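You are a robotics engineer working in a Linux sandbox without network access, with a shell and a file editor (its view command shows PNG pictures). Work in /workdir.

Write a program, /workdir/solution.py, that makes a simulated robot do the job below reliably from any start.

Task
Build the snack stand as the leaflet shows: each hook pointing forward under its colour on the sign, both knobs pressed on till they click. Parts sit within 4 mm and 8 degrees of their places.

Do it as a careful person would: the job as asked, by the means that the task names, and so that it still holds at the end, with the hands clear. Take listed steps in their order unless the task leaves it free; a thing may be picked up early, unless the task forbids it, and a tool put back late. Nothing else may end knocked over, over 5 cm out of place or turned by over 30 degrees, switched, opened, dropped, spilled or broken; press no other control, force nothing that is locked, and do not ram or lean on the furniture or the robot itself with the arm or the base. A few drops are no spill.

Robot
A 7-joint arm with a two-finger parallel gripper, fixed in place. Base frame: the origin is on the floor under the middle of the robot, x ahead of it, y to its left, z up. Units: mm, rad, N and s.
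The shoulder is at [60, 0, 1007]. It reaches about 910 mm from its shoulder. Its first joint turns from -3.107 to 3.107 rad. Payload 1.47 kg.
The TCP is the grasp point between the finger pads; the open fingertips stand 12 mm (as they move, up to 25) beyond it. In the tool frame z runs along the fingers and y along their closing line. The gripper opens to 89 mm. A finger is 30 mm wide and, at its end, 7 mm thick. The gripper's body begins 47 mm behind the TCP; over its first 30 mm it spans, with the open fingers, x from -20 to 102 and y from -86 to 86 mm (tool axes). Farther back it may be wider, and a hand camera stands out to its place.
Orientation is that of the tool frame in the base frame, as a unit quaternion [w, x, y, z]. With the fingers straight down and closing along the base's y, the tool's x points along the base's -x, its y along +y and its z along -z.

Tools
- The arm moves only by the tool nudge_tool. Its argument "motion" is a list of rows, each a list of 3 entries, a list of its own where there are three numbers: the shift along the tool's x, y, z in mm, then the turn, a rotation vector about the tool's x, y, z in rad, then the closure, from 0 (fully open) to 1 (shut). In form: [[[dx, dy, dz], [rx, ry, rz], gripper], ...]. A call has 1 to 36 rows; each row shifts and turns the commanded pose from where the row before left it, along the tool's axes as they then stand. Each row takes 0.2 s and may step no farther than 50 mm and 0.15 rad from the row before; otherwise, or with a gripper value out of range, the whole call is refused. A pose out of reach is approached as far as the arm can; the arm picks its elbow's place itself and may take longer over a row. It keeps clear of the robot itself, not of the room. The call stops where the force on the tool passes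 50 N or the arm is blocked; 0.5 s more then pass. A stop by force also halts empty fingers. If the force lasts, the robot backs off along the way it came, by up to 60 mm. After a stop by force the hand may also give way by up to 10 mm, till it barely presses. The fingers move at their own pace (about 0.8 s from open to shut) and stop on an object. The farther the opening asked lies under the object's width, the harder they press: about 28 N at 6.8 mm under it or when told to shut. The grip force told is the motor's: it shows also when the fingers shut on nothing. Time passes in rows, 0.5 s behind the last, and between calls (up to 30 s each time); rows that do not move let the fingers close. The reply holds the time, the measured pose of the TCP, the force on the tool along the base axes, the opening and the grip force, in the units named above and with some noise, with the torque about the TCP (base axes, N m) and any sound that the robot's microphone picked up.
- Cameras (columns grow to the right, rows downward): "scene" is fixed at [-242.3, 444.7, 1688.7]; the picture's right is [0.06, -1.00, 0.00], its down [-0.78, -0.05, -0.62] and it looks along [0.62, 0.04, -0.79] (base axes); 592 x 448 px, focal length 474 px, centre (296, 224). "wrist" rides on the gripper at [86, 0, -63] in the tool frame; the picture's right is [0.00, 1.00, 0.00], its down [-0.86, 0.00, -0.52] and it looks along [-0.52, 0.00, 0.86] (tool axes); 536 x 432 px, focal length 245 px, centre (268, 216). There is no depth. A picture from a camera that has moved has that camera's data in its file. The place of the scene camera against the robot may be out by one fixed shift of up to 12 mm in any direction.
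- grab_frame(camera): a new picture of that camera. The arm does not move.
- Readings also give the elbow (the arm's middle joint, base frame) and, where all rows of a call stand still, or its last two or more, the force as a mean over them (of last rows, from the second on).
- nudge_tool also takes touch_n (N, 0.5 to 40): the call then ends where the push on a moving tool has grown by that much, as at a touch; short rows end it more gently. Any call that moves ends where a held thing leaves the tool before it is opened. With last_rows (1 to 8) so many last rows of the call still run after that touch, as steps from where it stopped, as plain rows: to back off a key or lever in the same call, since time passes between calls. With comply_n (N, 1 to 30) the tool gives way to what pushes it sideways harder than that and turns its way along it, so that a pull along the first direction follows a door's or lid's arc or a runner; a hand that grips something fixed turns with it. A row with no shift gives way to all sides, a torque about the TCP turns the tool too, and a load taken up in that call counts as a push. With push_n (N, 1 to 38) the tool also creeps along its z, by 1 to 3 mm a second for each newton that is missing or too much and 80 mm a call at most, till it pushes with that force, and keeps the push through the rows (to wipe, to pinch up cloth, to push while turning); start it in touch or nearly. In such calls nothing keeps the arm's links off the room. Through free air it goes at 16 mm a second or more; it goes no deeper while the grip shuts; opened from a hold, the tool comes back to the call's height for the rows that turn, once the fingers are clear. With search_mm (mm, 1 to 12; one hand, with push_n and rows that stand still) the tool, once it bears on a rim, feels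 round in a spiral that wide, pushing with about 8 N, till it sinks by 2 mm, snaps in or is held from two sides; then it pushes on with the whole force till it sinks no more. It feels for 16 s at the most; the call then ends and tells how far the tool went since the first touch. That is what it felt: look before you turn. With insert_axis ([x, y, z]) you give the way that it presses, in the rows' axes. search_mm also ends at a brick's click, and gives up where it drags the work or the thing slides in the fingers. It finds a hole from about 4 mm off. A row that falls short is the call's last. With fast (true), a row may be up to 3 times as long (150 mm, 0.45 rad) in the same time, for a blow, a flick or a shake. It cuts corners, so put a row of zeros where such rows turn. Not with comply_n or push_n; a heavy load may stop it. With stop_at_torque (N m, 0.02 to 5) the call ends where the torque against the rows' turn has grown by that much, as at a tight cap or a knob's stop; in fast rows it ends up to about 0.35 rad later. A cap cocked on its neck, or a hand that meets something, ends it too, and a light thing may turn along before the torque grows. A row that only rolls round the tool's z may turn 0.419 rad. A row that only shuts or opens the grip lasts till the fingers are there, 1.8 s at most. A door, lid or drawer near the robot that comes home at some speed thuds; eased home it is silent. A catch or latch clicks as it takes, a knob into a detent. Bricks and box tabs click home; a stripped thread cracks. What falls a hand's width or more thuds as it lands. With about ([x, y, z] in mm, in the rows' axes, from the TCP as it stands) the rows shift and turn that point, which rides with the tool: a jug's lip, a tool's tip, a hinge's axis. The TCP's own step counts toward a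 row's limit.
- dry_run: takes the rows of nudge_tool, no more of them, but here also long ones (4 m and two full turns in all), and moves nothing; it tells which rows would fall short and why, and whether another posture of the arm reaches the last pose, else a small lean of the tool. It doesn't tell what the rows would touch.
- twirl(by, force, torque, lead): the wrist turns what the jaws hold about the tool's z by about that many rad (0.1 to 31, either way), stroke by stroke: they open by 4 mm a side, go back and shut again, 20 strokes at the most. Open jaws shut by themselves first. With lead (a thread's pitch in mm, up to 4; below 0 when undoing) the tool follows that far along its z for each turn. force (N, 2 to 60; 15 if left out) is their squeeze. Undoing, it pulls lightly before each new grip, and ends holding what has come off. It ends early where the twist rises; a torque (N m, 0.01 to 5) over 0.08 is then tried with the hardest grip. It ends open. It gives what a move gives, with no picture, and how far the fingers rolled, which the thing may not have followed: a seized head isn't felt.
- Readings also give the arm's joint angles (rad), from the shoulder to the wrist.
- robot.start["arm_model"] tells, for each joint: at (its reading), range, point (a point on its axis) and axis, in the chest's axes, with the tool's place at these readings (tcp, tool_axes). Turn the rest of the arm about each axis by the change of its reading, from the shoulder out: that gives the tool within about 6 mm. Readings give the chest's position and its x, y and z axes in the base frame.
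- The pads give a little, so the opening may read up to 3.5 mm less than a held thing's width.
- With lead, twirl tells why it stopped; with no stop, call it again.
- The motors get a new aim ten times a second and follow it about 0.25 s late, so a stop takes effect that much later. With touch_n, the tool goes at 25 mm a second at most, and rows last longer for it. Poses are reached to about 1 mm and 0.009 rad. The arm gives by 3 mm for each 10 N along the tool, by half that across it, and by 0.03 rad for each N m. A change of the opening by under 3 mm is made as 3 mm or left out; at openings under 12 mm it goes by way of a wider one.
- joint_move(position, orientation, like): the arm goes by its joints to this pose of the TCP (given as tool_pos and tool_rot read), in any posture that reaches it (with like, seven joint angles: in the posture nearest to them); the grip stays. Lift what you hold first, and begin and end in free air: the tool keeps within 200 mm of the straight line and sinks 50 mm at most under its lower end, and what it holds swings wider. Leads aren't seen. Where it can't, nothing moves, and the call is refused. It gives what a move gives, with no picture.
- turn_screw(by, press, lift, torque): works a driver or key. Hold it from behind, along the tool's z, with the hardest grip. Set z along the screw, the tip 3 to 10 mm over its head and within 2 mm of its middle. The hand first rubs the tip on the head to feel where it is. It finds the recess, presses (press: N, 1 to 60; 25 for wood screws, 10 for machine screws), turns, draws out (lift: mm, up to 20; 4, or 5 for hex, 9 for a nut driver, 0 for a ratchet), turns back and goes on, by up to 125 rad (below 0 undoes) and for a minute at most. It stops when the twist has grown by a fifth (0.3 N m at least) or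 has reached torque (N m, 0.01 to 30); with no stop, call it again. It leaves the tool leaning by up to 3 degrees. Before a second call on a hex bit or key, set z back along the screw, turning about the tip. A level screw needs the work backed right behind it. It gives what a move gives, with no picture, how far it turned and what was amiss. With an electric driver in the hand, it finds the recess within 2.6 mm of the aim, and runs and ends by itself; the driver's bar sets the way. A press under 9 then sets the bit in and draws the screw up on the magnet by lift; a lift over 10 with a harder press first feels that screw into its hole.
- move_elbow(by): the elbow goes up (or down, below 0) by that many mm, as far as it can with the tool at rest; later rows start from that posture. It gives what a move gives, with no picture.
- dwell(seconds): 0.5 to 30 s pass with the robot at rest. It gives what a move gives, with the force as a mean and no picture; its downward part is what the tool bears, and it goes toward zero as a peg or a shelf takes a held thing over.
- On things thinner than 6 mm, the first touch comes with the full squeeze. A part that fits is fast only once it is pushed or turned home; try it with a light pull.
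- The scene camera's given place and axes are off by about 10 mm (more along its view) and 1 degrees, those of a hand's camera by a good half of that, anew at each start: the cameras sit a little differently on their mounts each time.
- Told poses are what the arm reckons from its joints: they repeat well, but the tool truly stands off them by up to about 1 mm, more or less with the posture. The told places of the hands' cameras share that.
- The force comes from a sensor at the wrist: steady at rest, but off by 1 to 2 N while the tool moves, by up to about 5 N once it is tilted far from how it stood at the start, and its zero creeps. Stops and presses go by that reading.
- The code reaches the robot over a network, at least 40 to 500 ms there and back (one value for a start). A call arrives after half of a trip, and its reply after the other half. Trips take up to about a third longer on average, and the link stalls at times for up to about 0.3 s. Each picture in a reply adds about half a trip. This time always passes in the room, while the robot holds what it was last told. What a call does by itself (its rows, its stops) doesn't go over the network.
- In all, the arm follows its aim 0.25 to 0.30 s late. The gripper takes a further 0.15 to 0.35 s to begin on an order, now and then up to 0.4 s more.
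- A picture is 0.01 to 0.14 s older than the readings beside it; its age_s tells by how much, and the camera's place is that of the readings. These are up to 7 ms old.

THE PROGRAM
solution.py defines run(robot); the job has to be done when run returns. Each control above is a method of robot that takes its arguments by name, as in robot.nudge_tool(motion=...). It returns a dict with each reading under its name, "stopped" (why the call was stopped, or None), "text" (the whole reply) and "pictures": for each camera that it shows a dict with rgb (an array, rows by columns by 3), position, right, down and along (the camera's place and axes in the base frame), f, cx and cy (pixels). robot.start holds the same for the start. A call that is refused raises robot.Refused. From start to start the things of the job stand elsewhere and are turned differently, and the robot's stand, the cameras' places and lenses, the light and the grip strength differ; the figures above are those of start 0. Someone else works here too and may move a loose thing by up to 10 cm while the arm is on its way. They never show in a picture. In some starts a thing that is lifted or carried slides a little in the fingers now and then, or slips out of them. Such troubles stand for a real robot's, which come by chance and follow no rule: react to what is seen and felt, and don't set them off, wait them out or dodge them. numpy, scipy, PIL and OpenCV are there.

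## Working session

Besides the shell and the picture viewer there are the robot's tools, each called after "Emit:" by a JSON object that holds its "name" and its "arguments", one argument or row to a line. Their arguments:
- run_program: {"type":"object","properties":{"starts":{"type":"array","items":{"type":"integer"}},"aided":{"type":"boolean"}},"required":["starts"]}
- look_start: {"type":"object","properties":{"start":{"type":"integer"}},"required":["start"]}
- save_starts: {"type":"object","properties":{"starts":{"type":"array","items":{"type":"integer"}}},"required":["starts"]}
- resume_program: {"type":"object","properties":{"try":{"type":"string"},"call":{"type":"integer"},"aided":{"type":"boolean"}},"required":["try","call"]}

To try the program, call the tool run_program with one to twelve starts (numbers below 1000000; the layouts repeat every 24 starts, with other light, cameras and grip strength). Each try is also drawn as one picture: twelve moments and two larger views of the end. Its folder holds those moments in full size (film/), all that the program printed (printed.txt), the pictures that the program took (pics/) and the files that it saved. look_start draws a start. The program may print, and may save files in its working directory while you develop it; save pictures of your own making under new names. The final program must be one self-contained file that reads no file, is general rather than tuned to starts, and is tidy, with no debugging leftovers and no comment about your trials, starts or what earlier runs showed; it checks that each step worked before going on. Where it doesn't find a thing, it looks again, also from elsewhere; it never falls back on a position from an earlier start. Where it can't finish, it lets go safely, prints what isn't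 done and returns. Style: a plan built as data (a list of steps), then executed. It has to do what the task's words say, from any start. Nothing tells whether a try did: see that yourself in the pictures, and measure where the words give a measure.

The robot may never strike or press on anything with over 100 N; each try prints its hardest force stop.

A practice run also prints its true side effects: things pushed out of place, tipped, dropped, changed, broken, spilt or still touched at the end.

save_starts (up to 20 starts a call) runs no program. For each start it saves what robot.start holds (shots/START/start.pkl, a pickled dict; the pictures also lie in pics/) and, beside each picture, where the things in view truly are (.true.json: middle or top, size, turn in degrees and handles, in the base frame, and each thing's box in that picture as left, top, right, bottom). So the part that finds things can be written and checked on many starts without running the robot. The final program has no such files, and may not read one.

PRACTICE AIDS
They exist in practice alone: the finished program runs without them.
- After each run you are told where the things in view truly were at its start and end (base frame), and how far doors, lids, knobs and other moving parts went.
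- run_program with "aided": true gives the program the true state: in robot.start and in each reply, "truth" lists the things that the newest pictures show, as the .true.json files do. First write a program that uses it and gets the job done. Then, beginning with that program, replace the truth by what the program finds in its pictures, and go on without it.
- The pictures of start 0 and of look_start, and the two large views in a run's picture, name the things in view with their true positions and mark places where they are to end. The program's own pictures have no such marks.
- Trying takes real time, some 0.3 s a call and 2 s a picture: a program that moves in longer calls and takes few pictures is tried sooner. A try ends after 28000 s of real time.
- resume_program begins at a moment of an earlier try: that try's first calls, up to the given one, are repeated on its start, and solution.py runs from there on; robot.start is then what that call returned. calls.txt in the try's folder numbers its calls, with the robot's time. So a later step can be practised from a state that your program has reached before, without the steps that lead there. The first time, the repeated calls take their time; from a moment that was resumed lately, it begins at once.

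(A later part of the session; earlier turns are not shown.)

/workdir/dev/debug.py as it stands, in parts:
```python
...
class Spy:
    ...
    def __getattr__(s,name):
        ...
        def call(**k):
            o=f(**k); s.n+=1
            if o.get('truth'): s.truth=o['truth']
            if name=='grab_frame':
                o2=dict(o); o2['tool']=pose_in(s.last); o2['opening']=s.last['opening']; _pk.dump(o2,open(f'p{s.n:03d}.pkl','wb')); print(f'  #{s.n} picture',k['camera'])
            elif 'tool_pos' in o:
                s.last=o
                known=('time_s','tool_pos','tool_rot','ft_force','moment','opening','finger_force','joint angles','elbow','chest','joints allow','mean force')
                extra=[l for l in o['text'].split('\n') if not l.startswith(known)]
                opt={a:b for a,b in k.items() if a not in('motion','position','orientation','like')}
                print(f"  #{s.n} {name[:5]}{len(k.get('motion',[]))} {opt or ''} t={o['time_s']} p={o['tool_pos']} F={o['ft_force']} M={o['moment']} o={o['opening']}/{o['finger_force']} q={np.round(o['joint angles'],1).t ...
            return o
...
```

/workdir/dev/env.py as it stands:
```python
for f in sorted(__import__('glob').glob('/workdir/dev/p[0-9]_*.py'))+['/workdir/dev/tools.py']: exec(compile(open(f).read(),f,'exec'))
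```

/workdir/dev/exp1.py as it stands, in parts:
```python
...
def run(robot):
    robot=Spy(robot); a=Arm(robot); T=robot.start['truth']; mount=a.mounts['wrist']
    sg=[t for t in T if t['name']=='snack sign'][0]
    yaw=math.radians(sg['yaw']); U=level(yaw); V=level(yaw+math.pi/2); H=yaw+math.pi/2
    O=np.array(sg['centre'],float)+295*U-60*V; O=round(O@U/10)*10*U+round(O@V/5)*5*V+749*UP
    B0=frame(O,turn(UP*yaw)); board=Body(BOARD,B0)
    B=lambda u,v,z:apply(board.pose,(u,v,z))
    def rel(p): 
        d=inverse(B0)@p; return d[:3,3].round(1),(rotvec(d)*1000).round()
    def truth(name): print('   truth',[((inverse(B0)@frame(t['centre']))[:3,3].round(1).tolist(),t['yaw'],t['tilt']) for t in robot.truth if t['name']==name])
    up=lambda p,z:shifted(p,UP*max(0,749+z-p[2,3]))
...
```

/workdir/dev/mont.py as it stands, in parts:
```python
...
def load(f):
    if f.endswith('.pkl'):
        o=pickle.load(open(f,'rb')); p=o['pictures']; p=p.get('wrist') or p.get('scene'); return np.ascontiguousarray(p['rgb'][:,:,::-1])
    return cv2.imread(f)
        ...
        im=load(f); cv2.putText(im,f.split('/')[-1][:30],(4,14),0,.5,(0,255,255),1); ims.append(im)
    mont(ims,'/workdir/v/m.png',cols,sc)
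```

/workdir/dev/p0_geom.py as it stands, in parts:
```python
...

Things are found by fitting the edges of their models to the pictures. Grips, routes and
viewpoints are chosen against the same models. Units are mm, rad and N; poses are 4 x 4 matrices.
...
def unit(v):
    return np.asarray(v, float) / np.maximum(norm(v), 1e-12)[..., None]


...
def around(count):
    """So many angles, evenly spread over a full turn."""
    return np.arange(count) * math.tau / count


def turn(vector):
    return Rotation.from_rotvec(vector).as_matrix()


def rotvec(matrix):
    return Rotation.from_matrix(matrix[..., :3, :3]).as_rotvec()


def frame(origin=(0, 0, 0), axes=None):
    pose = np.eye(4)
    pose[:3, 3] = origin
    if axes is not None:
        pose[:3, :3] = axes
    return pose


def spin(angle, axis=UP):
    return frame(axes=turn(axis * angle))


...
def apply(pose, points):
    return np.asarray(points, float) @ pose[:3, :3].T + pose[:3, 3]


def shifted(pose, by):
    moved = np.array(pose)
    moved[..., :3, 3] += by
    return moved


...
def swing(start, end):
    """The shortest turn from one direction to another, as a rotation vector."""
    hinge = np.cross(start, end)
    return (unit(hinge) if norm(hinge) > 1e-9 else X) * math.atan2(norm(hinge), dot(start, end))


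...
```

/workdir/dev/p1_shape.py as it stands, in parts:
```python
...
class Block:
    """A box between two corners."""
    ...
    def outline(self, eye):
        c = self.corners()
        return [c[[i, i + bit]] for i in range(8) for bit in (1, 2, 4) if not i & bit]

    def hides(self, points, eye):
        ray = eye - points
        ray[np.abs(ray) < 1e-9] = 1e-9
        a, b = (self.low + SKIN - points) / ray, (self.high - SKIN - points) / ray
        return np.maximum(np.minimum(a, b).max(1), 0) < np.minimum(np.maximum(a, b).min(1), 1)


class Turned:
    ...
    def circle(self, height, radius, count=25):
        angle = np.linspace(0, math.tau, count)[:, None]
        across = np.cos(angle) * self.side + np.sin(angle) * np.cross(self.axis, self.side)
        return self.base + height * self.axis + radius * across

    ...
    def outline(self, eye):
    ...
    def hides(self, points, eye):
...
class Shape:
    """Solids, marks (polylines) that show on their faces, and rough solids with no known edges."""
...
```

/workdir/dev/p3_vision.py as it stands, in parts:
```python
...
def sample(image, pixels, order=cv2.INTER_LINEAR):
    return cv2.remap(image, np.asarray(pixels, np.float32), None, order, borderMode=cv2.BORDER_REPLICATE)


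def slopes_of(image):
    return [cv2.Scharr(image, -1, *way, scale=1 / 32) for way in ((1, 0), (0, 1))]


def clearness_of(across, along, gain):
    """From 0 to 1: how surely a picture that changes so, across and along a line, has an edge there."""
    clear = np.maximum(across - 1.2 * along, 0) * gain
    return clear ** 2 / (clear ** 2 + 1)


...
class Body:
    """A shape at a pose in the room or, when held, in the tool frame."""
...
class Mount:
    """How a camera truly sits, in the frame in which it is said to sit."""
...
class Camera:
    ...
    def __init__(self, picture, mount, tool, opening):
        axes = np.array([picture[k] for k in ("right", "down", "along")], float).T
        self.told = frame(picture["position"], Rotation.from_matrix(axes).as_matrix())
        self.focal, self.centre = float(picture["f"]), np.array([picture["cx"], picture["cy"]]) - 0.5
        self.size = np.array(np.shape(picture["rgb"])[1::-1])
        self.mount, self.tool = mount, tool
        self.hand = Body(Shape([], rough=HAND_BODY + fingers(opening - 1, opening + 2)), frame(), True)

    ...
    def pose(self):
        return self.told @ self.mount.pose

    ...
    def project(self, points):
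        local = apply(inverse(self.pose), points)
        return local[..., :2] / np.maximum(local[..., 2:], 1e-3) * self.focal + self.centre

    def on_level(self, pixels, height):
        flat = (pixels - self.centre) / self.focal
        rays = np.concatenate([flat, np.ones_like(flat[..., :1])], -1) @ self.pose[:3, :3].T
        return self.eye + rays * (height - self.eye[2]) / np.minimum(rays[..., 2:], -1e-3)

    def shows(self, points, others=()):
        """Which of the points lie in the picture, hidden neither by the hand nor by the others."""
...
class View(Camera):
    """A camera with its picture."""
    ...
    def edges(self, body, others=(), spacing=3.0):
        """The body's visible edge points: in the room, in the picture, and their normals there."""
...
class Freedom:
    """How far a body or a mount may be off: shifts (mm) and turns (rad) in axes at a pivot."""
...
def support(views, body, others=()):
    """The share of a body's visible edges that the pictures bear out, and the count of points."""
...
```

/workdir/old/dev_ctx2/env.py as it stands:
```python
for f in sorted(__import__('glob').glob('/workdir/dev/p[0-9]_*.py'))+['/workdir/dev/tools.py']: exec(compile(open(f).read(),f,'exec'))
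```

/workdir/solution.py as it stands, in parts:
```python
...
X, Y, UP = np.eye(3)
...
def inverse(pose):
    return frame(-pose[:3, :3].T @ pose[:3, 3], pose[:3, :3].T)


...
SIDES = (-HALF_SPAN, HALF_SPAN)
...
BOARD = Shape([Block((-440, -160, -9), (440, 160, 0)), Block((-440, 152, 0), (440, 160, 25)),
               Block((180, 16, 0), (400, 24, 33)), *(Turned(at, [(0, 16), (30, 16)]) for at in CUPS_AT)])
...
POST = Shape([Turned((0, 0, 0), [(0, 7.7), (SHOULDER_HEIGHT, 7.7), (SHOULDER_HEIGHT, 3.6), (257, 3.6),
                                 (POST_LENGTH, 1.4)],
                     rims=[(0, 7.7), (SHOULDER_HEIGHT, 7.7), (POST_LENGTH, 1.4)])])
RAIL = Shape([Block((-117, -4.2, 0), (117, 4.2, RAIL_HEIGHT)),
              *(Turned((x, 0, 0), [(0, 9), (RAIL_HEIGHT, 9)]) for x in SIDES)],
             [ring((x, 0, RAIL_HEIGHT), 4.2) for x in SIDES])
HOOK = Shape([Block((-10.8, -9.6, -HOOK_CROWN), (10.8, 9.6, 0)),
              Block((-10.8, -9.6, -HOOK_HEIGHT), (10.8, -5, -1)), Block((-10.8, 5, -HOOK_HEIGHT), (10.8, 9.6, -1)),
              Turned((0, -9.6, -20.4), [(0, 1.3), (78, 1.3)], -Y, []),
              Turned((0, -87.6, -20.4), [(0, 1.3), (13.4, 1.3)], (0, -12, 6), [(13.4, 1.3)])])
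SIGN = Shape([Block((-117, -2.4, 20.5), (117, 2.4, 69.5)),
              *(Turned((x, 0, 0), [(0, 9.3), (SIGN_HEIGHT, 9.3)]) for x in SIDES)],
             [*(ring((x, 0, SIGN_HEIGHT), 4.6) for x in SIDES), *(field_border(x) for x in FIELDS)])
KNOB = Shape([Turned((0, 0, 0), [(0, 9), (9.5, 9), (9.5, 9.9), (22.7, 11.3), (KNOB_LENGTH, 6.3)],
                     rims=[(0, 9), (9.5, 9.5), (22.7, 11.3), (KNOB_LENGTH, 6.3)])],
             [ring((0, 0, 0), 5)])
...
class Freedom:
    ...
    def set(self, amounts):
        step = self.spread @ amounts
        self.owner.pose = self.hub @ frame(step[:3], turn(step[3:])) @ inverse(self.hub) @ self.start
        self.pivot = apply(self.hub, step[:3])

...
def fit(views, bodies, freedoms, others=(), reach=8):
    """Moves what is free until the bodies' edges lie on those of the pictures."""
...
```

```bash
cd /workdir; cat > dev/p4_scan.py <<'E'

# ---------------------------------------------------------------- searching pictures

DIRECTIONS, LAYER, UNSEEN = 8, 6.0, 0.15


def unexplained(view, known, height):
    """A mask of the picture: 1 where a level shows, away from the edges of the known bodies."""
    grid = np.dstack(np.meshgrid(*(np.arange(1.5, n, 4) for n in view.size)))
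    free = view.shows(view.on_level(grid, height).reshape(-1, 3), known).reshape(grid.shape[:2])
    mask = cv2.resize(free.astype(np.float32), tuple(view.size), interpolation=cv2.INTER_NEAREST)
    for body in known:
        _, pixels, normals = view.edges(body, known)
        dashes = pixels[:, None] + normals[:, None, ::-1] * [[4, -4], [-4, 4]]
        cv2.polylines(mask, list(np.rint(dashes).astype(np.int32)), False, 0, 3)
    return mask


def edge_sheet(views, masks, points, pool):
    """How clearly each of a grid of points lies on an edge, for each direction of the edge's normal."""
    total, weight = 0.1 * UNSEEN, 0.1
    widen = np.ones((pool | 1, pool | 1), np.uint8)
    for view, mask in zip(views, masks):
        pixels = view.project(points)
        gx, gy = slopes_of(sample(view.soft, pixels))
        xx, xy, yy = (cv2.transform(a * b, np.full((1, 3), 1 / 3)) for a, b in ((gx, gx), (gx, gy), (gy, gy)))
        gain, seen = sample(view.gain, pixels), sample(mask, pixels)
        layers = []
        for k in range(DIRECTIONS):
            cos, sin = math.cos(k * math.pi / DIRECTIONS), math.sin(k * math.pi / DIRECTIONS)
            power = xx * cos ** 2 + xy * (2 * cos * sin) + yy * sin ** 2
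            across, along = np.sqrt(np.abs(power)), np.sqrt(np.abs(xx + yy - power))
            line = np.zeros((3, 3), np.uint8)
            line[1 + round(sin), 1 + round(cos)] = line[1 - round(sin), 1 - round(cos)] = 1
            ridge = (across >= cv2.dilate(across, line)) * clearness_of(across, along, gain) * seen
            layers.append(cv2.dilate(ridge, widen)[::pool, ::pool])
        total, weight = total + np.array(layers), weight + cv2.dilate(seen, widen)[::pool, ::pool]
    return total / weight


def plan_view(shape, rest, spacing, most=80):
    """Edge points and their tangents, of a shape that lies in a rest pose and is seen from above."""
    eye = apply(inverse(rest), 1e4 * UP)
    points, tangents = shape.outline(eye, spacing / 1e4)
    seen = np.nonzero(~shape.hides(points, eye))[0]
    seen = seen[np.linspace(0, len(seen) - 1, min(most, len(seen))).astype(int)]
    return apply(rest, points[seen]), tangents[seen] @ rest[:3, :3].T


def scan(views, known, shape, rests, base, area, cell, pool=2, relief=ground, count=3):
    """The likeliest poses, with their scores, of a shape that rests within an area of the base frame."""
    step = cell * pool
    rim = math.ceil(shape.radius / step) + 1
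    low, high = np.array(area, float)
    columns, rows = ((high - low) // step + 1).astype(int)
    grid = np.dstack(np.meshgrid(*(np.arange(-rim * pool, (n + rim) * pool) * cell for n in (columns, rows)), 0))
    grid[..., :2] += low
    grid[..., 2] = relief(grid)
    masks = [unexplained(view, known, base[2, 3] + 8) for view in views]
    sheets, found = {}, []
    for rest in rests:
        points, tangents = plan_view(shape, rest, cell)
        layers = np.rint(points[:, 2] / LAYER).astype(int)
        for layer in set(layers) - set(sheets):
            sheets[layer] = edge_sheet(views, masks, apply(base, grid + layer * LAYER * UP), pool)
        best, best_yaw = np.zeros((2, rows, columns), np.float32)
        for yaw in around(max(24, round(4 * shape.radius / step))):
            cells = np.rint(apply(spin(yaw), points)[:, :2] / step).astype(int) + rim
            normals = np.arctan2(tangents[:, 1], tangents[:, 0]) + yaw + math.pi / 2
            ways = np.rint(normals / math.pi * DIRECTIONS).astype(int) % DIRECTIONS
            score = np.zeros_like(best)
            for layer, way, (x, y) in zip(layers, ways, cells):
                score += sheets[layer][way, y:y + rows, x:x + columns]
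            best_yaw[score > best] = yaw
            best = np.maximum(best, score)
        for _ in range(count):
            y, x = np.unravel_index(best.argmax(), best.shape)
            place = frame(grid[(y + rim) * pool, (x + rim) * pool]) @ spin(best_yaw[y, x])
            found.append((best[y, x] / len(points), base @ place @ rest))
            cv2.circle(best, (int(x), int(y)), round(max(16, shape.radius / 4) / step), 0, -1)
    return sorted(found, key=lambda f: -f[0])

E
cat > dev/tools.py <<'E'
import pickle,json,sys,glob,time
np.set_printoptions(suppress=True,precision=2,linewidth=170)
def pose_of(r):
    w,x,y,z=r['tool_rot']; return frame(r['tool_pos'],Rotation.from_quat([x,y,z,w]).as_matrix())
def load_start(n): return pickle.load(open(f'/workdir/shots/{n}/start.pkl','rb'))
def load_view(f,mount,cam='wrist',smount=None):
    o=pickle.load(open(f,'rb'))
    if cam not in o['pictures']: cam='scene'; mount=smount or Mount()
    cp=lambda p:frame(p['position'],Rotation.from_matrix(np.array([p['right'],p['down'],p['along']]).T).as_matrix())
    if 'tool' in o: T=o['tool']
    else:
        s0=load_start(int(f.split('_start')[1].split('/')[0]))
        T=cp(o['pictures'][cam])@inverse(cp(s0['pictures']['wrist']))@pose_of(s0)
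    v=View(o['pictures'][cam],mount,T,o.get('opening',88.7)); v.truth=o.get('truth'); v.name=f; v.cam=cam; return v
def draw(view,bodies,others=(),box=None,scale=2,gamma=.7,spacing=3):
    im=(255*(np.clip(view.rgb,0,255)/255)**gamma).astype(np.uint8)[:,:,::-1]
    x0,y0,x1,y1=box or (0,0,im.shape[1],im.shape[0])
    im=cv2.copyMakeBorder(im,400,400,400,400,cv2.BORDER_CONSTANT)[y0+400:y1+400,x0+400:x1+400]
    im=cv2.resize(im,None,fx=scale,fy=scale,interpolation=cv2.INTER_CUBIC)
    for b in bodies:
        pts,px,n=view.edges(b,[*bodies,*others],spacing)
        for p in px:
            q=((p-[x0,y0]+.5)*scale-.5)*16
            cv2.circle(im,(int(q[0]),int(q[1])),int(16*(1 if scale>2.5 else .6)),(0,0,255),-1,cv2.LINE_AA,4)
    return im
def zoom(view,bodies,at,r=40,size=400,others=(),**k):
    c=np.clip(np.round(view.project(np.array([at],float))[0]).astype(int),-100,600)
    return draw(view,bodies,others,(c[0]-r,c[1]-r,c[0]+r,c[1]+r),size/(2*r),**k)
def label(im,t):
    im=np.ascontiguousarray(im); cv2.putText(im,str(t),(3,13),0,.45,(0,255,255),1,cv2.LINE_AA); return im
def sheet(ims,cols=3,out='/workdir/v/m.png'):
    h=max(i.shape[0] for i in ims); w=max(i.shape[1] for i in ims); rows=(len(ims)+cols-1)//cols
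    M=np.zeros((rows*h,cols*w,3),np.uint8)
    for k,i in enumerate(ims): M[k//cols*h:k//cols*h+i.shape[0],k%cols*w:k%cols*w+i.shape[1]]=i
    cv2.imwrite(out,M)
def truth_of(start): return json.load(open(f'/workdir/shots/{start%24}/pics/000_scene.true.json'))['things']
def true_board(start):
    T=truth_of(start)
    sg=[t for t in T if t['name']=='snack sign'][0]; yaw=math.radians(sg['yaw']); U=turn(UP*yaw)[:,0]; V=turn(UP*yaw)[:,1]
    O=np.array(sg['centre'],float)+295*U-60*V
    u,v=round(O@U/10)*10,round(O@V/5)*5
    return frame(u*U+v*V+749*UP,turn(UP*yaw))
def rel(B,p):
    d=inverse(B)@p; return d[:3,3].round(1).tolist(),(rotvec(d)*1000).round().astype(int).tolist()
E
cat > /tmp/a.py <<'E'
exec(open('/workdir/dev/env.py').read())
def rect(low,high): return [(low[0],low[1],0),(high[0],low[1],0),(high[0],high[1],0),(low[0],high[1],0),(low[0],low[1],0)]
PLAN=Shape([],[rect((-440,-160),(440,152)),rect(PLATE_LOW,PLATE_HIGH),rect(PLATE_LOW,PLATE_HIGH)],[Block((-440,-160,-9),(440,160,-1))])
for n in range(24):
    s=load_start(n); B=true_board(n); v=View(s['pictures']['scene'],Mount(),pose_of(s),88); t=time.time()
    c=[]
    for z in range(660,860,30):
        c+=scan([v],[],PLAN,[frame()],frame((0,0,z)),[(-300,-800),(850,800)],4,3,lambda p:0,2)
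    c.sort(key=lambda f:-f[0]); t1=time.time()
    out=[]
    for sc,p in c[:4]:
        b=Body(BOARD,p); fit([v],[b],[Freedom(b,[15,15,20],[.015,.015,.03])],reach=10); out.append((round(support([v],b)[0],2),round(float(sc),2),rel(B,p)[0],rel(B,b.pose)))
    print(n,round(t1-t,1),round(time.time()-t1,1),max(out),[o[:2] for o in out])
E
python3 /tmp/a.py
```

```text
Traceback (most recent call last):
  File "/tmp/a.py", line 8, in <module>
    c+=scan([v],[],PLAN,[frame()],frame((0,0,z)),[(-300,-800),(850,800)],4,3,lambda p:0,2)
       ~~~~^^^^^^^^^^^^^^^^^^^^^^^^^^^^^^^^^^^^^^^^^^^^^^^^^^^^^^^^^^^^^^^^^^^^^^^^^^^^^^^
  File "/workdir/dev/p4_scan.py", line 57, in scan
    grid[..., :2] += low
numpy._core._exceptions._UFuncOutputCastingError: Cannot cast ufunc 'add' output from dtype('float64') to dtype('int64') with casting rule 'same_kind'
```

```bash
cd /workdir; sed -i 's/for n in (columns, rows)), 0))/for n in (columns, rows)), 0.0))/' dev/p4_scan.py; python3 /tmp/a.py
```

```text
0 1.0 0.3 (np.float64(0.55), 0.74, [10.2, -5.2, -29.0], ([4.2, -12.6, -12.1], [-3, 11, -4])) [(np.float64(0.55), 0.74), (np.float64(0.55), 0.73), (np.float64(0.55), 0.69), (np.float64(0.26), 0.65)]
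1 1.0 0.4 (np.float64(0.51), 0.71, [-5.9, -5.2, 1.0], ([1.3, -2.0, -4.5], [2, -5, -2])) [(np.float64(0.51), 0.71), (np.float64(0.44), 0.64), (np.float64(0.51), 0.64), (np.float64(0.25), 0.62)]
2 0.9 0.4 (np.float64(0.56), 0.76, [-14.0, -15.0, 1.0], ([-3.3, -3.0, -16.8], [-7, -7, 12])) [(np.float64(0.56), 0.76), (np.float64(0.56), 0.68), (np.float64(0.56), 0.65), (np.float64(0.25), 0.63)]
3 0.9 0.3 (np.float64(0.54), 0.67, [-5.9, -23.1, 61.0], ([-19.8, -6.1, 23.9], [11, 21, 14])) [(np.float64(0.54), 0.67), (np.float64(0.25), 0.64), (np.float64(0.54), 0.63), (np.float64(0.17), 0.61)]
4 0.9 0.3 (np.float64(0.55), 0.61, [62.0, -39.1, 91.0], ([1.7, -3.0, 28.7], [18, 16, 10])) [(np.float64(0.54), 0.64), (np.float64(0.54), 0.62), (np.float64(0.55), 0.61), (np.float64(0.15), 0.59)]
5 0.8 0.3 (np.float64(0.59), 0.8, [-4.9, -6.1, 1.0], ([2.3, -4.3, -8.2], [-8, 0, 15])) [(np.float64(0.59), 0.8), (np.float64(0.59), 0.75), (np.float64(0.59), 0.72), (np.float64(0.46), 0.72)]
6 0.8 0.3 (np.float64(0.52), 0.74, [2.6, 2.4, 1.0], ([-2.4, 6.3, 0.2], [-10, 6, 21])) [(np.float64(0.52), 0.74), (np.float64(0.52), 0.69), (np.float64(0.27), 0.68), (np.float64(0.3), 0.65)]
7 0.8 0.3 (np.float64(0.59), 0.75, [-22.8, 27.9, 1.0], ([-14.0, 31.5, -10.3], [16, 11, 23])) [(np.float64(0.59), 0.75), (np.float64(0.59), 0.67), (np.float64(0.58), 0.64), (np.float64(0.28), 0.62)]
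8 0.9 0.3 (np.float64(0.5), 0.61, [-50.1, 2.4, 1.0], ([-38.5, 9.3, -16.5], [6, 23, 33])) [(np.float64(0.22), 0.62), (np.float64(0.5), 0.61), (np.float64(0.5), 0.6), (np.float64(0.14), 0.59)]
9 0.9 0.3 (np.float64(0.53), 0.75, [-15.3, 3.3, 1.0], ([-2.3, 10.6, -19.2], [-10, 11, 6])) [(np.float64(0.53), 0.75), (np.float64(0.53), 0.75), (np.float64(0.53), 0.69), (np.float64(0.26), 0.69)]
10 0.9 0.3 (np.float64(0.55), 0.68, [28.1, -39.1, 61.0], ([-4.0, -8.1, 16.7], [1, 13, 15])) [(np.float64(0.55), 0.68), (np.float64(0.55), 0.66), (np.float64(0.55), 0.63), (np.float64(0.55), 0.61)]
11 0.9 0.3 (np.float64(0.52), 0.77, [19.6, 3.3, 31.0], ([15.2, 4.6, 23.7], [11, -13, 6])) [(np.float64(0.52), 0.77), (np.float64(0.43), 0.75), (np.float64(0.52), 0.69), (np.float64(0.45), 0.68)]
12 0.9 0.3 (np.float64(0.57), 0.65, [36.0, 19.0, -29.0], ([12.0, 9.2, -16.6], [9, 13, -5])) [(np.float64(0.56), 0.7), (np.float64(0.57), 0.65), (np.float64(0.33), 0.6), (np.float64(0.42), 0.59)]
13 0.8 0.3 (np.float64(0.51), 0.66, [-14.3, -13.7, 1.0], ([-16.6, -6.3, -4.3], [2, 1, 16])) [(np.float64(0.51), 0.66), (np.float64(0.19), 0.64), (np.float64(0.27), 0.63), (np.float64(0.39), 0.62)]
14 0.9 0.3 (np.float64(0.6), 0.71, [29.0, -5.2, 31.0], ([21.8, 7.2, 1.7], [9, -8, 2])) [(np.float64(0.6), 0.71), (np.float64(0.6), 0.65), (np.float64(0.6), 0.61), (np.float64(0.25), 0.61)]
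15 0.8 0.3 (np.float64(0.57), 0.67, [-14.3, 2.4, 1.0], ([-6.1, 3.6, -8.4], [6, -1, 3])) [(np.float64(0.25), 0.68), (np.float64(0.57), 0.67), (np.float64(0.43), 0.65), (np.float64(0.57), 0.64)]
16 0.8 0.3 (np.float64(0.48), 0.63, [44.1, -40.0, 31.0], ([8.4, -9.3, -24.0], [-15, -13, -2])) [(np.float64(0.2), 0.63), (np.float64(0.48), 0.63), (np.float64(0.47), 0.6), (np.float64(0.48), 0.6)]
17 0.8 0.3 (np.float64(0.56), 0.73, [10.2, 27.9, 1.0], ([-0.4, 26.2, 3.7], [15, -5, 10])) [(np.float64(0.56), 0.73), (np.float64(0.56), 0.73), (np.float64(0.27), 0.67), (np.float64(0.55), 0.63)]
18 0.8 0.3 (np.float64(0.57), 0.81, [17.8, -15.5, 1.0], ([17.1, -11.4, -6.7], [-4, -14, -13])) [(np.float64(0.57), 0.81), (np.float64(0.57), 0.77), (np.float64(0.41), 0.69), (np.float64(0.29), 0.63)]
19 0.8 0.3 (np.float64(0.49), 0.56, [40.0, -27.0, 1.0], ([13.2, -26.9, 13.7], [-9, -13, -5])) [(np.float64(0.48), 0.62), (np.float64(0.19), 0.58), (np.float64(0.49), 0.56), (np.float64(0.43), 0.56)]
20 0.8 0.3 (np.float64(0.53), 0.76, [-5.9, -5.2, 1.0], ([-3.9, 2.7, -8.2], [1, 7, 22])) [(np.float64(0.53), 0.76), (np.float64(0.43), 0.72), (np.float64(0.53), 0.7), (np.float64(0.53), 0.68)]
21 0.8 0.3 (np.float64(0.49), 0.68, [-22.8, 28.8, -29.0], ([-19.9, 28.4, -27.3], [14, 19, -4])) [(np.float64(0.49), 0.68), (np.float64(0.49), 0.68), (np.float64(0.49), 0.64), (np.float64(0.23), 0.62)]
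22 0.8 0.3 (np.float64(0.48), 0.66, [11.1, -6.1, 1.0], ([-5.5, -12.6, 10.9], [0, 3, 7])) [(np.float64(0.48), 0.66), (np.float64(0.48), 0.64), (np.float64(0.19), 0.59), (np.float64(0.39), 0.58)]
23 0.8 0.3 (np.float64(0.52), 0.65, [-30.0, -3.0, 31.0], ([-11.7, 8.6, 2.1], [19, -5, 2])) [(np.float64(0.52), 0.65), (np.float64(0.27), 0.58), (np.float64(0.28), 0.58), (np.float64(0.51), 0.57)]
```

```bash
cd /workdir; cat > /tmp/a.py <<'E'
exec(open('/workdir/dev/env.py').read())
def rect(low,high): return [(low[0],low[1],0),(high[0],low[1],0),(high[0],high[1],0),(low[0],high[1],0),(low[0],low[1],0)]
PLAN=Shape([],[rect((-440,-160),(440,152)),rect(PLATE_LOW,PLATE_HIGH),rect(PLATE_LOW,PLATE_HIGH)],[Block((-440,-160,-9),(440,160,-1))])
ims=[]
for n in range(24):
    s=load_start(n); B=true_board(n); m=Mount(); v=View(s['pictures']['scene'],m,pose_of(s),88)
    c=[]
    for z in range(690,820,30):
        c+=scan([v],[],PLAN,[frame()],frame((0,0,z)),[B[:2,3]-100,B[:2,3]+100],4,3,lambda p:0,2)
    c.sort(key=lambda f:-f[0]); out=[]
    for sc,p in c[:4]:
        b=Body(BOARD,p); fit([v],[b],[Freedom(b,[15,15,20],[.015,.015,.03])],reach=10); out.append((support([v],b)[0],b))
    b=max(out,key=lambda o:o[0])[1]
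    m.pose=inverse(v.told)@B@inverse(b.pose)@v.told
    things=[Body(BOARD,B),Body(SIGN,B@frame(SIGN_KEPT))]+[Body(POST,B@frame(p)) for p in POSTS_KEPT]+[Body(HOOK,B@frame(p)) for p in HOOKS_KEPT]
    fit([v],things,[Freedom(m,[8]*3,[.01]*3)],reach=6)
    L=Body(LEAFLET,B@LEAFLET_AT); fit([v],[L],[Freedom(L,[15,10,0],[.06,0,0],axes=B[:3,:3])],things,reach=16)
    print(n,m.pose[:3,3],rotvec(m.pose)*1000,[round(float(support([v],t,things)[0]),2) for t in things],rel(B,L.pose),round(support([v],L,things)[0],2))
    if n in (0,3,12,17): ims.append(draw(v,things+[L],scale=1.5))
sheet(ims,2)
E
python3 /tmp/a.py
```

```text
0 [-15.69  -2.92  -5.48] [ 8.29  2.97 -6.84] [0.58, 0.7, 0.61, 0.62, 0.41, 0.32, 0.39] ([-344.2, 178.0, -9.0], [-623, 0, 0]) 0.72
1 [ 2.97 -6.53 -2.56] [-3.2  -4.7   0.34] [0.54, 0.72, 0.55, 0.42, 0.32, 0.3, 0.45] ([-350.6, 190.0, -9.0], [-488, 0, 0]) 0.56
2 [  2.21 -14.9  -11.17] [-0.09 -0.78 15.18] [0.59, 0.76, 0.69, 0.64, 0.49, 0.49, 0.46] ([-352.9, 191.2, -9.0], [-477, 0, 0]) 0.73
3 [ 3.7  -4.82 15.  ] [-23.67  15.68   5.56] [0.56, 0.67, 0.69, 0.72, 0.52, 0.53, 0.64] ([-345.0, 181.6, -9.0], [-514, 0, 0]) 0.68
4 [ 0.94 -7.03 21.54] [-26.08   1.46  13.91] [0.57, 0.66, 0.44, 0.63, 0.57, 0.61, 0.63] ([-353.0, 182.9, -9.0], [-537, 0, 0]) 0.74
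5 [-4.43 -0.71 -6.42] [ 4.85  0.37 20.36] [0.64, 0.76, 0.7, 0.7, 0.41, 0.29, 0.4] ([-352.1, 175.8, -9.0], [-583, 0, 0]) 0.54
6 [-6.13 10.35 -0.38] [10.34 12.56 19.05] [0.56, 0.71, 0.42, 0.52, 0.31, 0.31, 0.39] ([-317.4, 189.0, -9.0], [-502, 0, 0]) 0.57
7 [ 1.93 -1.8  -7.59] [ 2.72 29.02  5.72] [0.63, 0.78, 0.48, 0.39, 0.34, 0.42, 0.45] ([-339.5, 186.6, -9.0], [-462, 0, 0]) 0.77
8 [ -8.7  -18.61   8.71] [ 9.54 37.56  6.02] [0.54, 0.69, 0.54, 0.56, 0.43, 0.41, 0.43] ([-339.9, 190.8, -9.0], [-435, 0, 0]) 0.67
9 [  6.65   1.54 -15.83] [12.7   3.22  4.78] [0.57, 0.71, 0.51, 0.52, 0.49, 0.37, 0.3] ([-328.3, 184.2, -9.0], [-560, 0, 0]) 0.47
10 [ -9.64 -12.12  10.82] [-16.65  13.95   9.22] [0.57, 0.66, 0.42, 0.65, 0.48, 0.54, 0.59] ([-350.0, 181.1, -9.0], [-525, 0, 0]) 0.76
11 [-13.99   0.82   6.58] [-22.94   6.71   1.66] [0.56, 0.68, 0.65, 0.43, 0.45, 0.37, 0.35] ([-340.9, 186.3, -9.0], [-468, 0, 0]) 0.72
12 [ -4.85   2.52 -22.2 ] [  5.33   5.53 -14.94] [0.62, 0.72, 0.54, 0.44, 0.48, 0.45, 0.35] ([-335.5, 183.3, -9.0], [-532, 0, 0]) 0.72
13 [ -6.13 -15.79  11.8 ] [-2.47 13.07  6.77] [0.55, 0.68, 0.56, 0.44, 0.5, 0.34, 0.44] ([-338.1, 189.3, -9.0], [-459, 0, 0]) 0.75
14 [-8.74 -8.64  6.59] [ -1.16 -11.02   8.53] [0.62, 0.71, 0.54, 0.53, 0.41, 0.5, 0.61] ([-330.1, 189.9, -9.0], [-499, 0, 0]) 0.66
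15 [  1.47 -12.53  -2.01] [-3.46  3.88  0.2 ] [0.61, 0.73, 0.45, 0.33, 0.3, 0.34, 0.45] ([-337.1, 179.8, -9.0], [-529, 0, 0]) 0.77
16 [-0.11 -0.3  -8.17] [19.23  0.51 -1.45] [0.5, 0.6, 0.41, 0.46, 0.42, 0.47, 0.57] ([-367.8, 192.0, -9.0], [-520, 0, 0]) 0.73
17 [ 8.6  -2.52 -3.45] [-11.48  14.03   1.9 ] [0.6, 0.75, 0.39, 0.51, 0.4, 0.37, 0.49] ([-338.2, 186.3, -9.0], [-467, 0, 0]) 0.73
18 [  0.85 -10.02 -13.21] [-11.67 -16.61  -1.57] [0.61, 0.73, 0.61, 0.57, 0.34, 0.31, 0.39] ([-338.1, 178.2, -9.0], [-534, 0, 0]) 0.78
19 [-12.73   2.83  12.23] [ -3.66 -15.48  10.5 ] [0.53, 0.72, 0.48, 0.31, 0.38, 0.4, 0.5] ([-337.5, 186.1, -9.0], [-480, 0, 0]) 0.71
20 [-15.7   -6.19  -4.04] [ 1.56 18.68 11.45] [0.56, 0.7, 0.64, 0.49, 0.35, 0.38, 0.35] ([-341.2, 190.6, -9.0], [-437, 0, 0]) 0.73
21 [ 17.93 -13.16 -17.76] [  6.28  12.58 -19.34] [0.54, 0.67, 0.58, 0.42, 0.37, 0.35, 0.37] ([-338.9, 193.2, -9.0], [-417, 0, 0]) 0.59
22 [-12.86   2.49  16.9 ] [0.44 6.79 1.48] [0.52, 0.68, 0.62, 0.48, 0.38, 0.37, 0.49] ([-325.6, 191.9, -9.0], [-489, 0, 0]) 0.73
23 [  2.71 -19.05   6.44] [-15.89   9.69  -4.94] [0.54, 0.7, 0.46, 0.22, 0.4, 0.32, 0.35] ([-336.0, 198.9, -9.0], [-423, 0, 0]) 0.56
```

View /workdir/v/m.png

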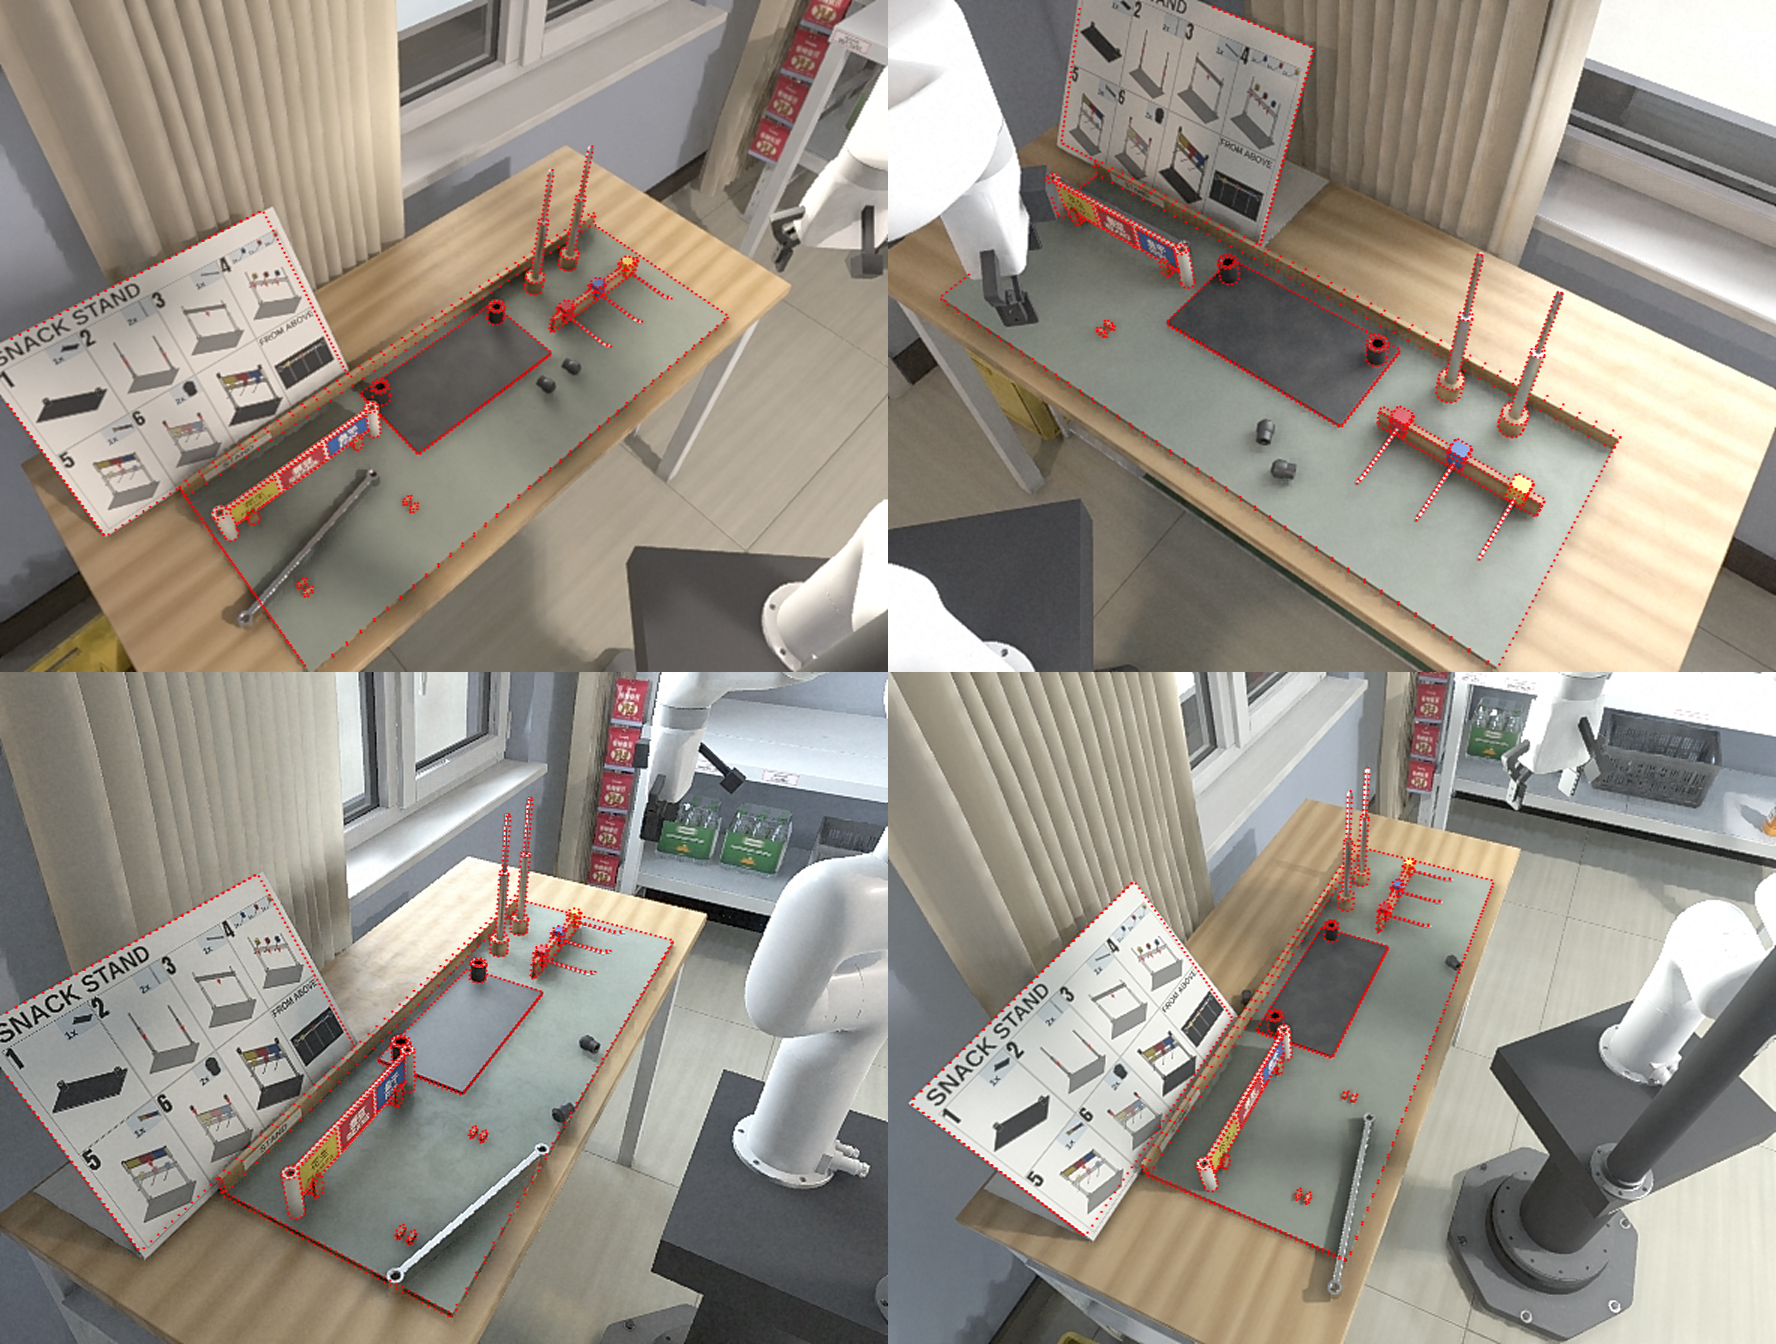

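```bash
cd /workdir; cat > /tmp/a.py <<'E'
exec(open('/workdir/dev/env.py').read())
m=Mount(frame([-0.33,7.46,2.77],turn(np.array([7.73,3.07,4.44])/1000))); B=true_board(1)
vs=[load_view(f'runs/007_start1/p{n:03d}.pkl',m) for n in (3,20,32,57,177,184,64,140)]
LEAF=Shape([Block((-215, 0, 0), (215, 2, 310))]); L=Body(LEAF,B@frame((-335,180,-9),turn(-X*.49)))
fit(vs,[L],[Freedom(L,[15,10,0],[.06,0,0],axes=B[:3,:3])],[Body(BOARD,B)],reach=14); print(rel(B,L.pose))
sheet([draw(v,[L],[Body(BOARD,B)],scale=1) for v in vs[:6]],3)
E
python3 /tmp/a.py
```

```text
([-337.6, 160.1, -9.0], [-543, 0, 0])
```

View /workdir/v/m.png

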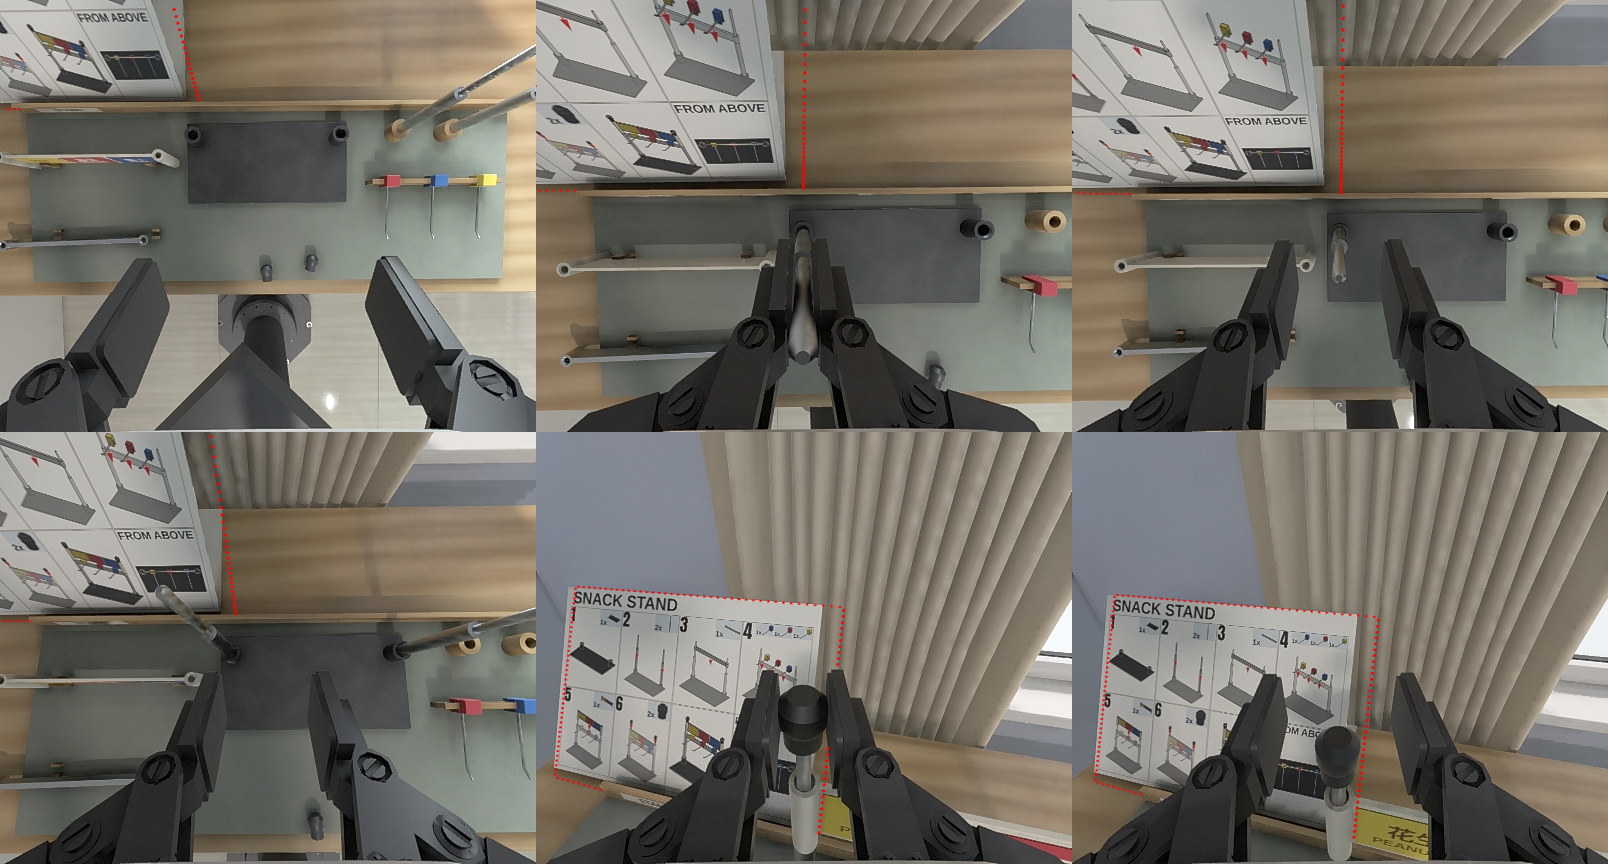

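```bash
cd /workdir; cat > /tmp/a.py <<'E'
exec(open('/workdir/dev/env.py').read())
m=Mount(frame([-0.33,7.46,2.77],turn(np.array([7.73,3.07,4.44])/1000))); B=true_board(1)
vs=[load_view(f'runs/007_start1/p{n:03d}.pkl',m) for n in (3,20,32,57,177,184,64,140)]
res=[]
for w in (400,410,420,430):
  for h in (285,297,310):
    LEAF=Shape([Block((-w/2, 0, 0), (w/2, 2, h))]); L=Body(LEAF,B@frame((-150-w/2,180,-9),turn(-X*.49)))
    fit(vs,[L],[Freedom(L,[5,8,4],[.06,0,.01],axes=B[:3,:3])],[Body(BOARD,B)],reach=10); s=support(vs,L,[Body(BOARD,B)])[0]; print(w,h,rel(B,L.pose),round(s,2)); res.append((s,L))
L=max(res,key=lambda r:r[0])[1]
E
python3 /tmp/a.py
cat > /tmp/b.py <<'E'
exec(open('/workdir/dev/env.py').read())
m=Mount(frame([-0.33,7.46,2.77],turn(np.array([7.73,3.07,4.44])/1000))); B=true_board(1)
V=lambda *ns:[load_view(f'runs/007_start1/p{n:03d}.pkl',m) for n in ns]
def rest(shape,up):
    R=frame(axes=turn(swing(unit(up),UP))); c=apply(R,shape.corners); mid=apply(R,shape.middle)
    return shifted(R,[-mid[0],-mid[1],-c[:,2].min()])
def test(vs,known,shape,ups,area=[(-560,-250),(560,300)],cell=2):
    t=time.time(); c=scan(vs,known,shape,[rest(shape,u) for u in ups],B,area,cell); t1=time.time()
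    for s,p in c[:6]:
        b=Body(shape,p); fit(vs,[b],[Freedom(b,[3,3,3],[.04,.04,.06] if shape.radius>30 else [.05,.05,.2],shape.middle,B[:3,:3])],known,reach=6)
        print('   ',round(float(s),2),apply(inverse(B),b.middle),(inverse(B)@b.pose)[:3,2],np.round(support(vs,b,known),2))
    print('  time',round(t1-t,1),round(time.time()-t1,1))
fixed=[Body(BOARD,B),Body(LEAFLET,B@frame((-355,182,-9),turn(-X*.5)))]; sign=Body(SIGN,B@frame(SIGN_KEPT))
kept=[sign]+[Body(POST,B@frame(p)) for p in POSTS_KEPT]+[Body(HOOK,B@frame(p)) for p in HOOKS_KEPT]
print([(t['name'],apply(inverse(B),t['centre'])) for t in truth_of(1) if t['name'] in('end knob','hook rail')])
print('rail'); test(V(3),fixed+kept,RAIL,[UP,Y])
print('knob'); test(V(3),fixed+kept,KNOB,[X,UP])
print('post (none)'); test(V(3),fixed+kept,POST,[X])
print('sign (none)'); test(V(3),fixed+kept,SIGN,[Y,-Y,UP])
print('hook (none)'); test(V(3),fixed+kept,HOOK,[X,-X,UP,-UP,-Y])
stood=[Body(POST,B@frame((x,100,5.5))) for x in SIDES]
print('hooks'); test(V(135,148),fixed+stood,HOOK,[X,-X,UP,-UP,-Y])
print('rail'); test(V(76,82),fixed+stood+[sign],RAIL,[UP,Y])
print('knob close'); test(V(165),fixed,KNOB,[X,UP],[(-60,-180),(120,-80)],1)
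E
python3 /tmp/b.py
```

```text
400 285 ([-349.0, 171.4, -2.5], [-498, -2, 9]) 0.46
400 297 ([-349.3, 171.3, -0.9], [-520, -3, 12]) 0.59
400 310 ([-350.4, 170.2, -14.8], [-510, -1, 2]) 0.53
410 285 ([-354.1, 171.0, 0.5], [-519, -3, 12]) 0.55
410 297 ([-354.1, 171.0, -0.9], [-517, -3, 13]) 0.66
410 310 ([-354.6, 168.4, -14.4], [-499, -2, 9]) 0.58
420 285 ([-360.4, 172.6, -7.0], [-522, -1, 4]) 0.51
420 297 ([-359.9, 171.5, -0.4], [-545, -3, 11]) 0.58
420 310 ([-360.3, 169.1, -13.9], [-520, -1, 5]) 0.64
430 285 ([-366.7, 171.7, -19.0], [-510, 4, -14]) 0.49
430 297 ([-366.4, 181.7, -5.2], [-521, 0, 2]) 0.55
430 310 ([-366.5, 175.3, -16.5], [-516, 1, -2]) 0.58
[('hook rail', array([-346.68,  -82.95,   11.  ])), ('end knob', array([  -2.32, -143.06,   11.  ])), ('end knob', array([  79.7 , -124.67,   11.  ]))]
rail
    0.64 [-343.68  -85.81   13.25] [0.01 0.09 1.  ] [  0.77 112.  ]
    0.51 [-367.73  -80.94    6.55] [ 0.03 -1.    0.01] [ 0.3 90. ]
    0.48 [-403.08  -72.69    9.64] [ 0.04 -1.    0.  ] [ 0.5 75. ]
    0.47 [-330.    -69.62    9.1 ] [ 0.04 -1.   -0.  ] [  0.44 115.  ]
    0.47 [-380.27  -86.99   10.88] [-0.    0.04  1.  ] [ 0.56 75.  ]
    0.43 [-297.91  -84.36    8.96] [-0.02  0.07  1.  ] [ 0.51 92.  ]
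  time 0.6 0.2
knob
    0.62 [-215.98  -81.71   13.92] [-0. -0.  1.] [ 0.28 22.  ]
    0.59 [  78.15 -118.91   14.88] [-0.04  0.01  1.  ] [ 0.32 23.  ]
    0.58 [  75.58 -118.77   11.39] [-1.   -0.03  0.  ] [ 0.23 22.  ]
    0.57 [-279.78  -70.52   11.21] [ 0.   -1.    0.01] [ 0.33 25.  ]
    0.56 [  -1.7  -135.2    14.25] [-0.01  0.03  1.  ] [ 0.37 24.  ]
    0.56 [   0.35 -137.7    10.69] [ 1.    0.03 -0.01] [ 0.36 26.  ]
  time 0.3 0.1
post (none)
    0.58 [-352.52  -89.3     8.21] [-1.   -0.01 -0.01] [ 0.45 64.  ]
    0.55 [-386.2   -86.32    6.52] [ 1.    0.01 -0.02] [ 0.49 53.  ]
    0.5 [-315.55  -88.39    7.8 ] [-1.   -0.01  0.  ] [ 0.4 67. ]
  time 0.4 0.1
sign (none)
    0.59 [-320.24  -81.16   35.24] [-0.    0.09  1.  ] [  0.69 183.  ]
    0.51 [-360.02  -82.52   36.51] [-0.01  0.09  1.  ] [  0.63 149.  ]
    0.46 [-284.94  -79.22   37.84] [0.04 0.09 1.  ] [  0.58 212.  ]
    0.37 [ -47.37 -146.65    9.44] [ 0.01 -1.    0.03] [  0.27 173.  ]
    0.35 [-347.21 -125.55    8.64] [-0.04  1.   -0.02] [  0.46 101.  ]
    0.35 [ -57.55 -220.73   -0.36] [ 0.01  1.   -0.06] [  0.29 252.  ]
  time 0.7 0.2
hook (none)
    0.61 [  78.65 -124.31   53.92] [0.01 1.   0.01] [ 0.3 57. ]
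    0.57 [  -3.03 -124.08   54.05] [ 0.05 -1.    0.  ] [ 0.4 64. ]
    0.55 [-272.57  -77.12   16.16] [-0.02  0.02  1.  ] [ 0.38 57.  ]
    0.54 [-314.55  -70.15   54.37] [-1.    0.03  0.01] [ 0.32 59.  ]
    0.5 [-272.71  -87.01   13.07] [-0.01 -0.   -1.  ] [ 0.35 53.  ]
    0.5 [-254.78  -87.18   14.21] [0.   0.01 1.  ] [ 0.38 59.  ]
  time 0.6 0.2
hooks
    0.79 [ 1.76 56.01 19.49] [-0.01  0.01  1.  ] [  0.67 166.  ]
    0.7 [-119.22    8.86   20.95] [-0.01  0.01 -1.  ] [  0.29 185.  ]
    0.68 [-79.8   54.92  28.53] [0.01 0.14 0.99] [  0.55 198.  ]
    0.67 [ 1.82 55.76 17.54] [ 0.01 -0.03 -1.  ] [  0.5 161. ]
    0.66 [-79.92 101.66  53.71] [-1.    0.06  0.01] [  0.31 126.  ]
    0.65 [-121.84    5.66   18.35] [ 0.01 -0.    1.  ] [  0.28 160.  ]
  time 0.7 0.3
rail
    0.39 [559.97  94.6   -0.21] [-0.09  1.    0.  ] [ 0.32 43.  ]
    0.38 [-200.38    2.65   13.43] [-0.02  0.05  1.  ] [ 0.77 81.  ]
    0.35 [516.06 120.76   0.82] [ 0.01 -1.    0.  ] [ 0.24 53.  ]
    0.35 [550.79 124.54  -2.66] [ 0.01 -1.   -0.01] [ 0.28 48.  ]
    0.34 [-195.37  -31.69   13.53] [-0.02  0.02  1.  ] [ 0.46 84.  ]
    0.34 [-185.8    62.81   11.64] [-0.02  0.04  1.  ] [ 0.42 90.  ]
  time 0.7 0.2
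knob close
    0.49 [  75.82 -121.74   12.6 ] [ 0.94 -0.34  0.01] [ 0.21 82.  ]
    0.49 [  75.15 -119.54   12.16] [ 0.04 -0.07  1.  ] [ 0.28 58.  ]
    0.42 [  -4.73 -142.08   10.08] [-0.13  0.99 -0.01] [ 0.32 72.  ]
    0.42 [  -4.04 -134.43   13.46] [0.05 0.01 1.  ] [ 0.14 57.  ]
    0.33 [  70.93 -169.32    1.05] [-0.08  1.   -0.01] [ 0.1 58. ]
    0.32 [   1.66 -149.32   14.4 ] [ 0.01 -0.02  1.  ] [ 0.14 64.  ]
  time 0.1 0.1
```

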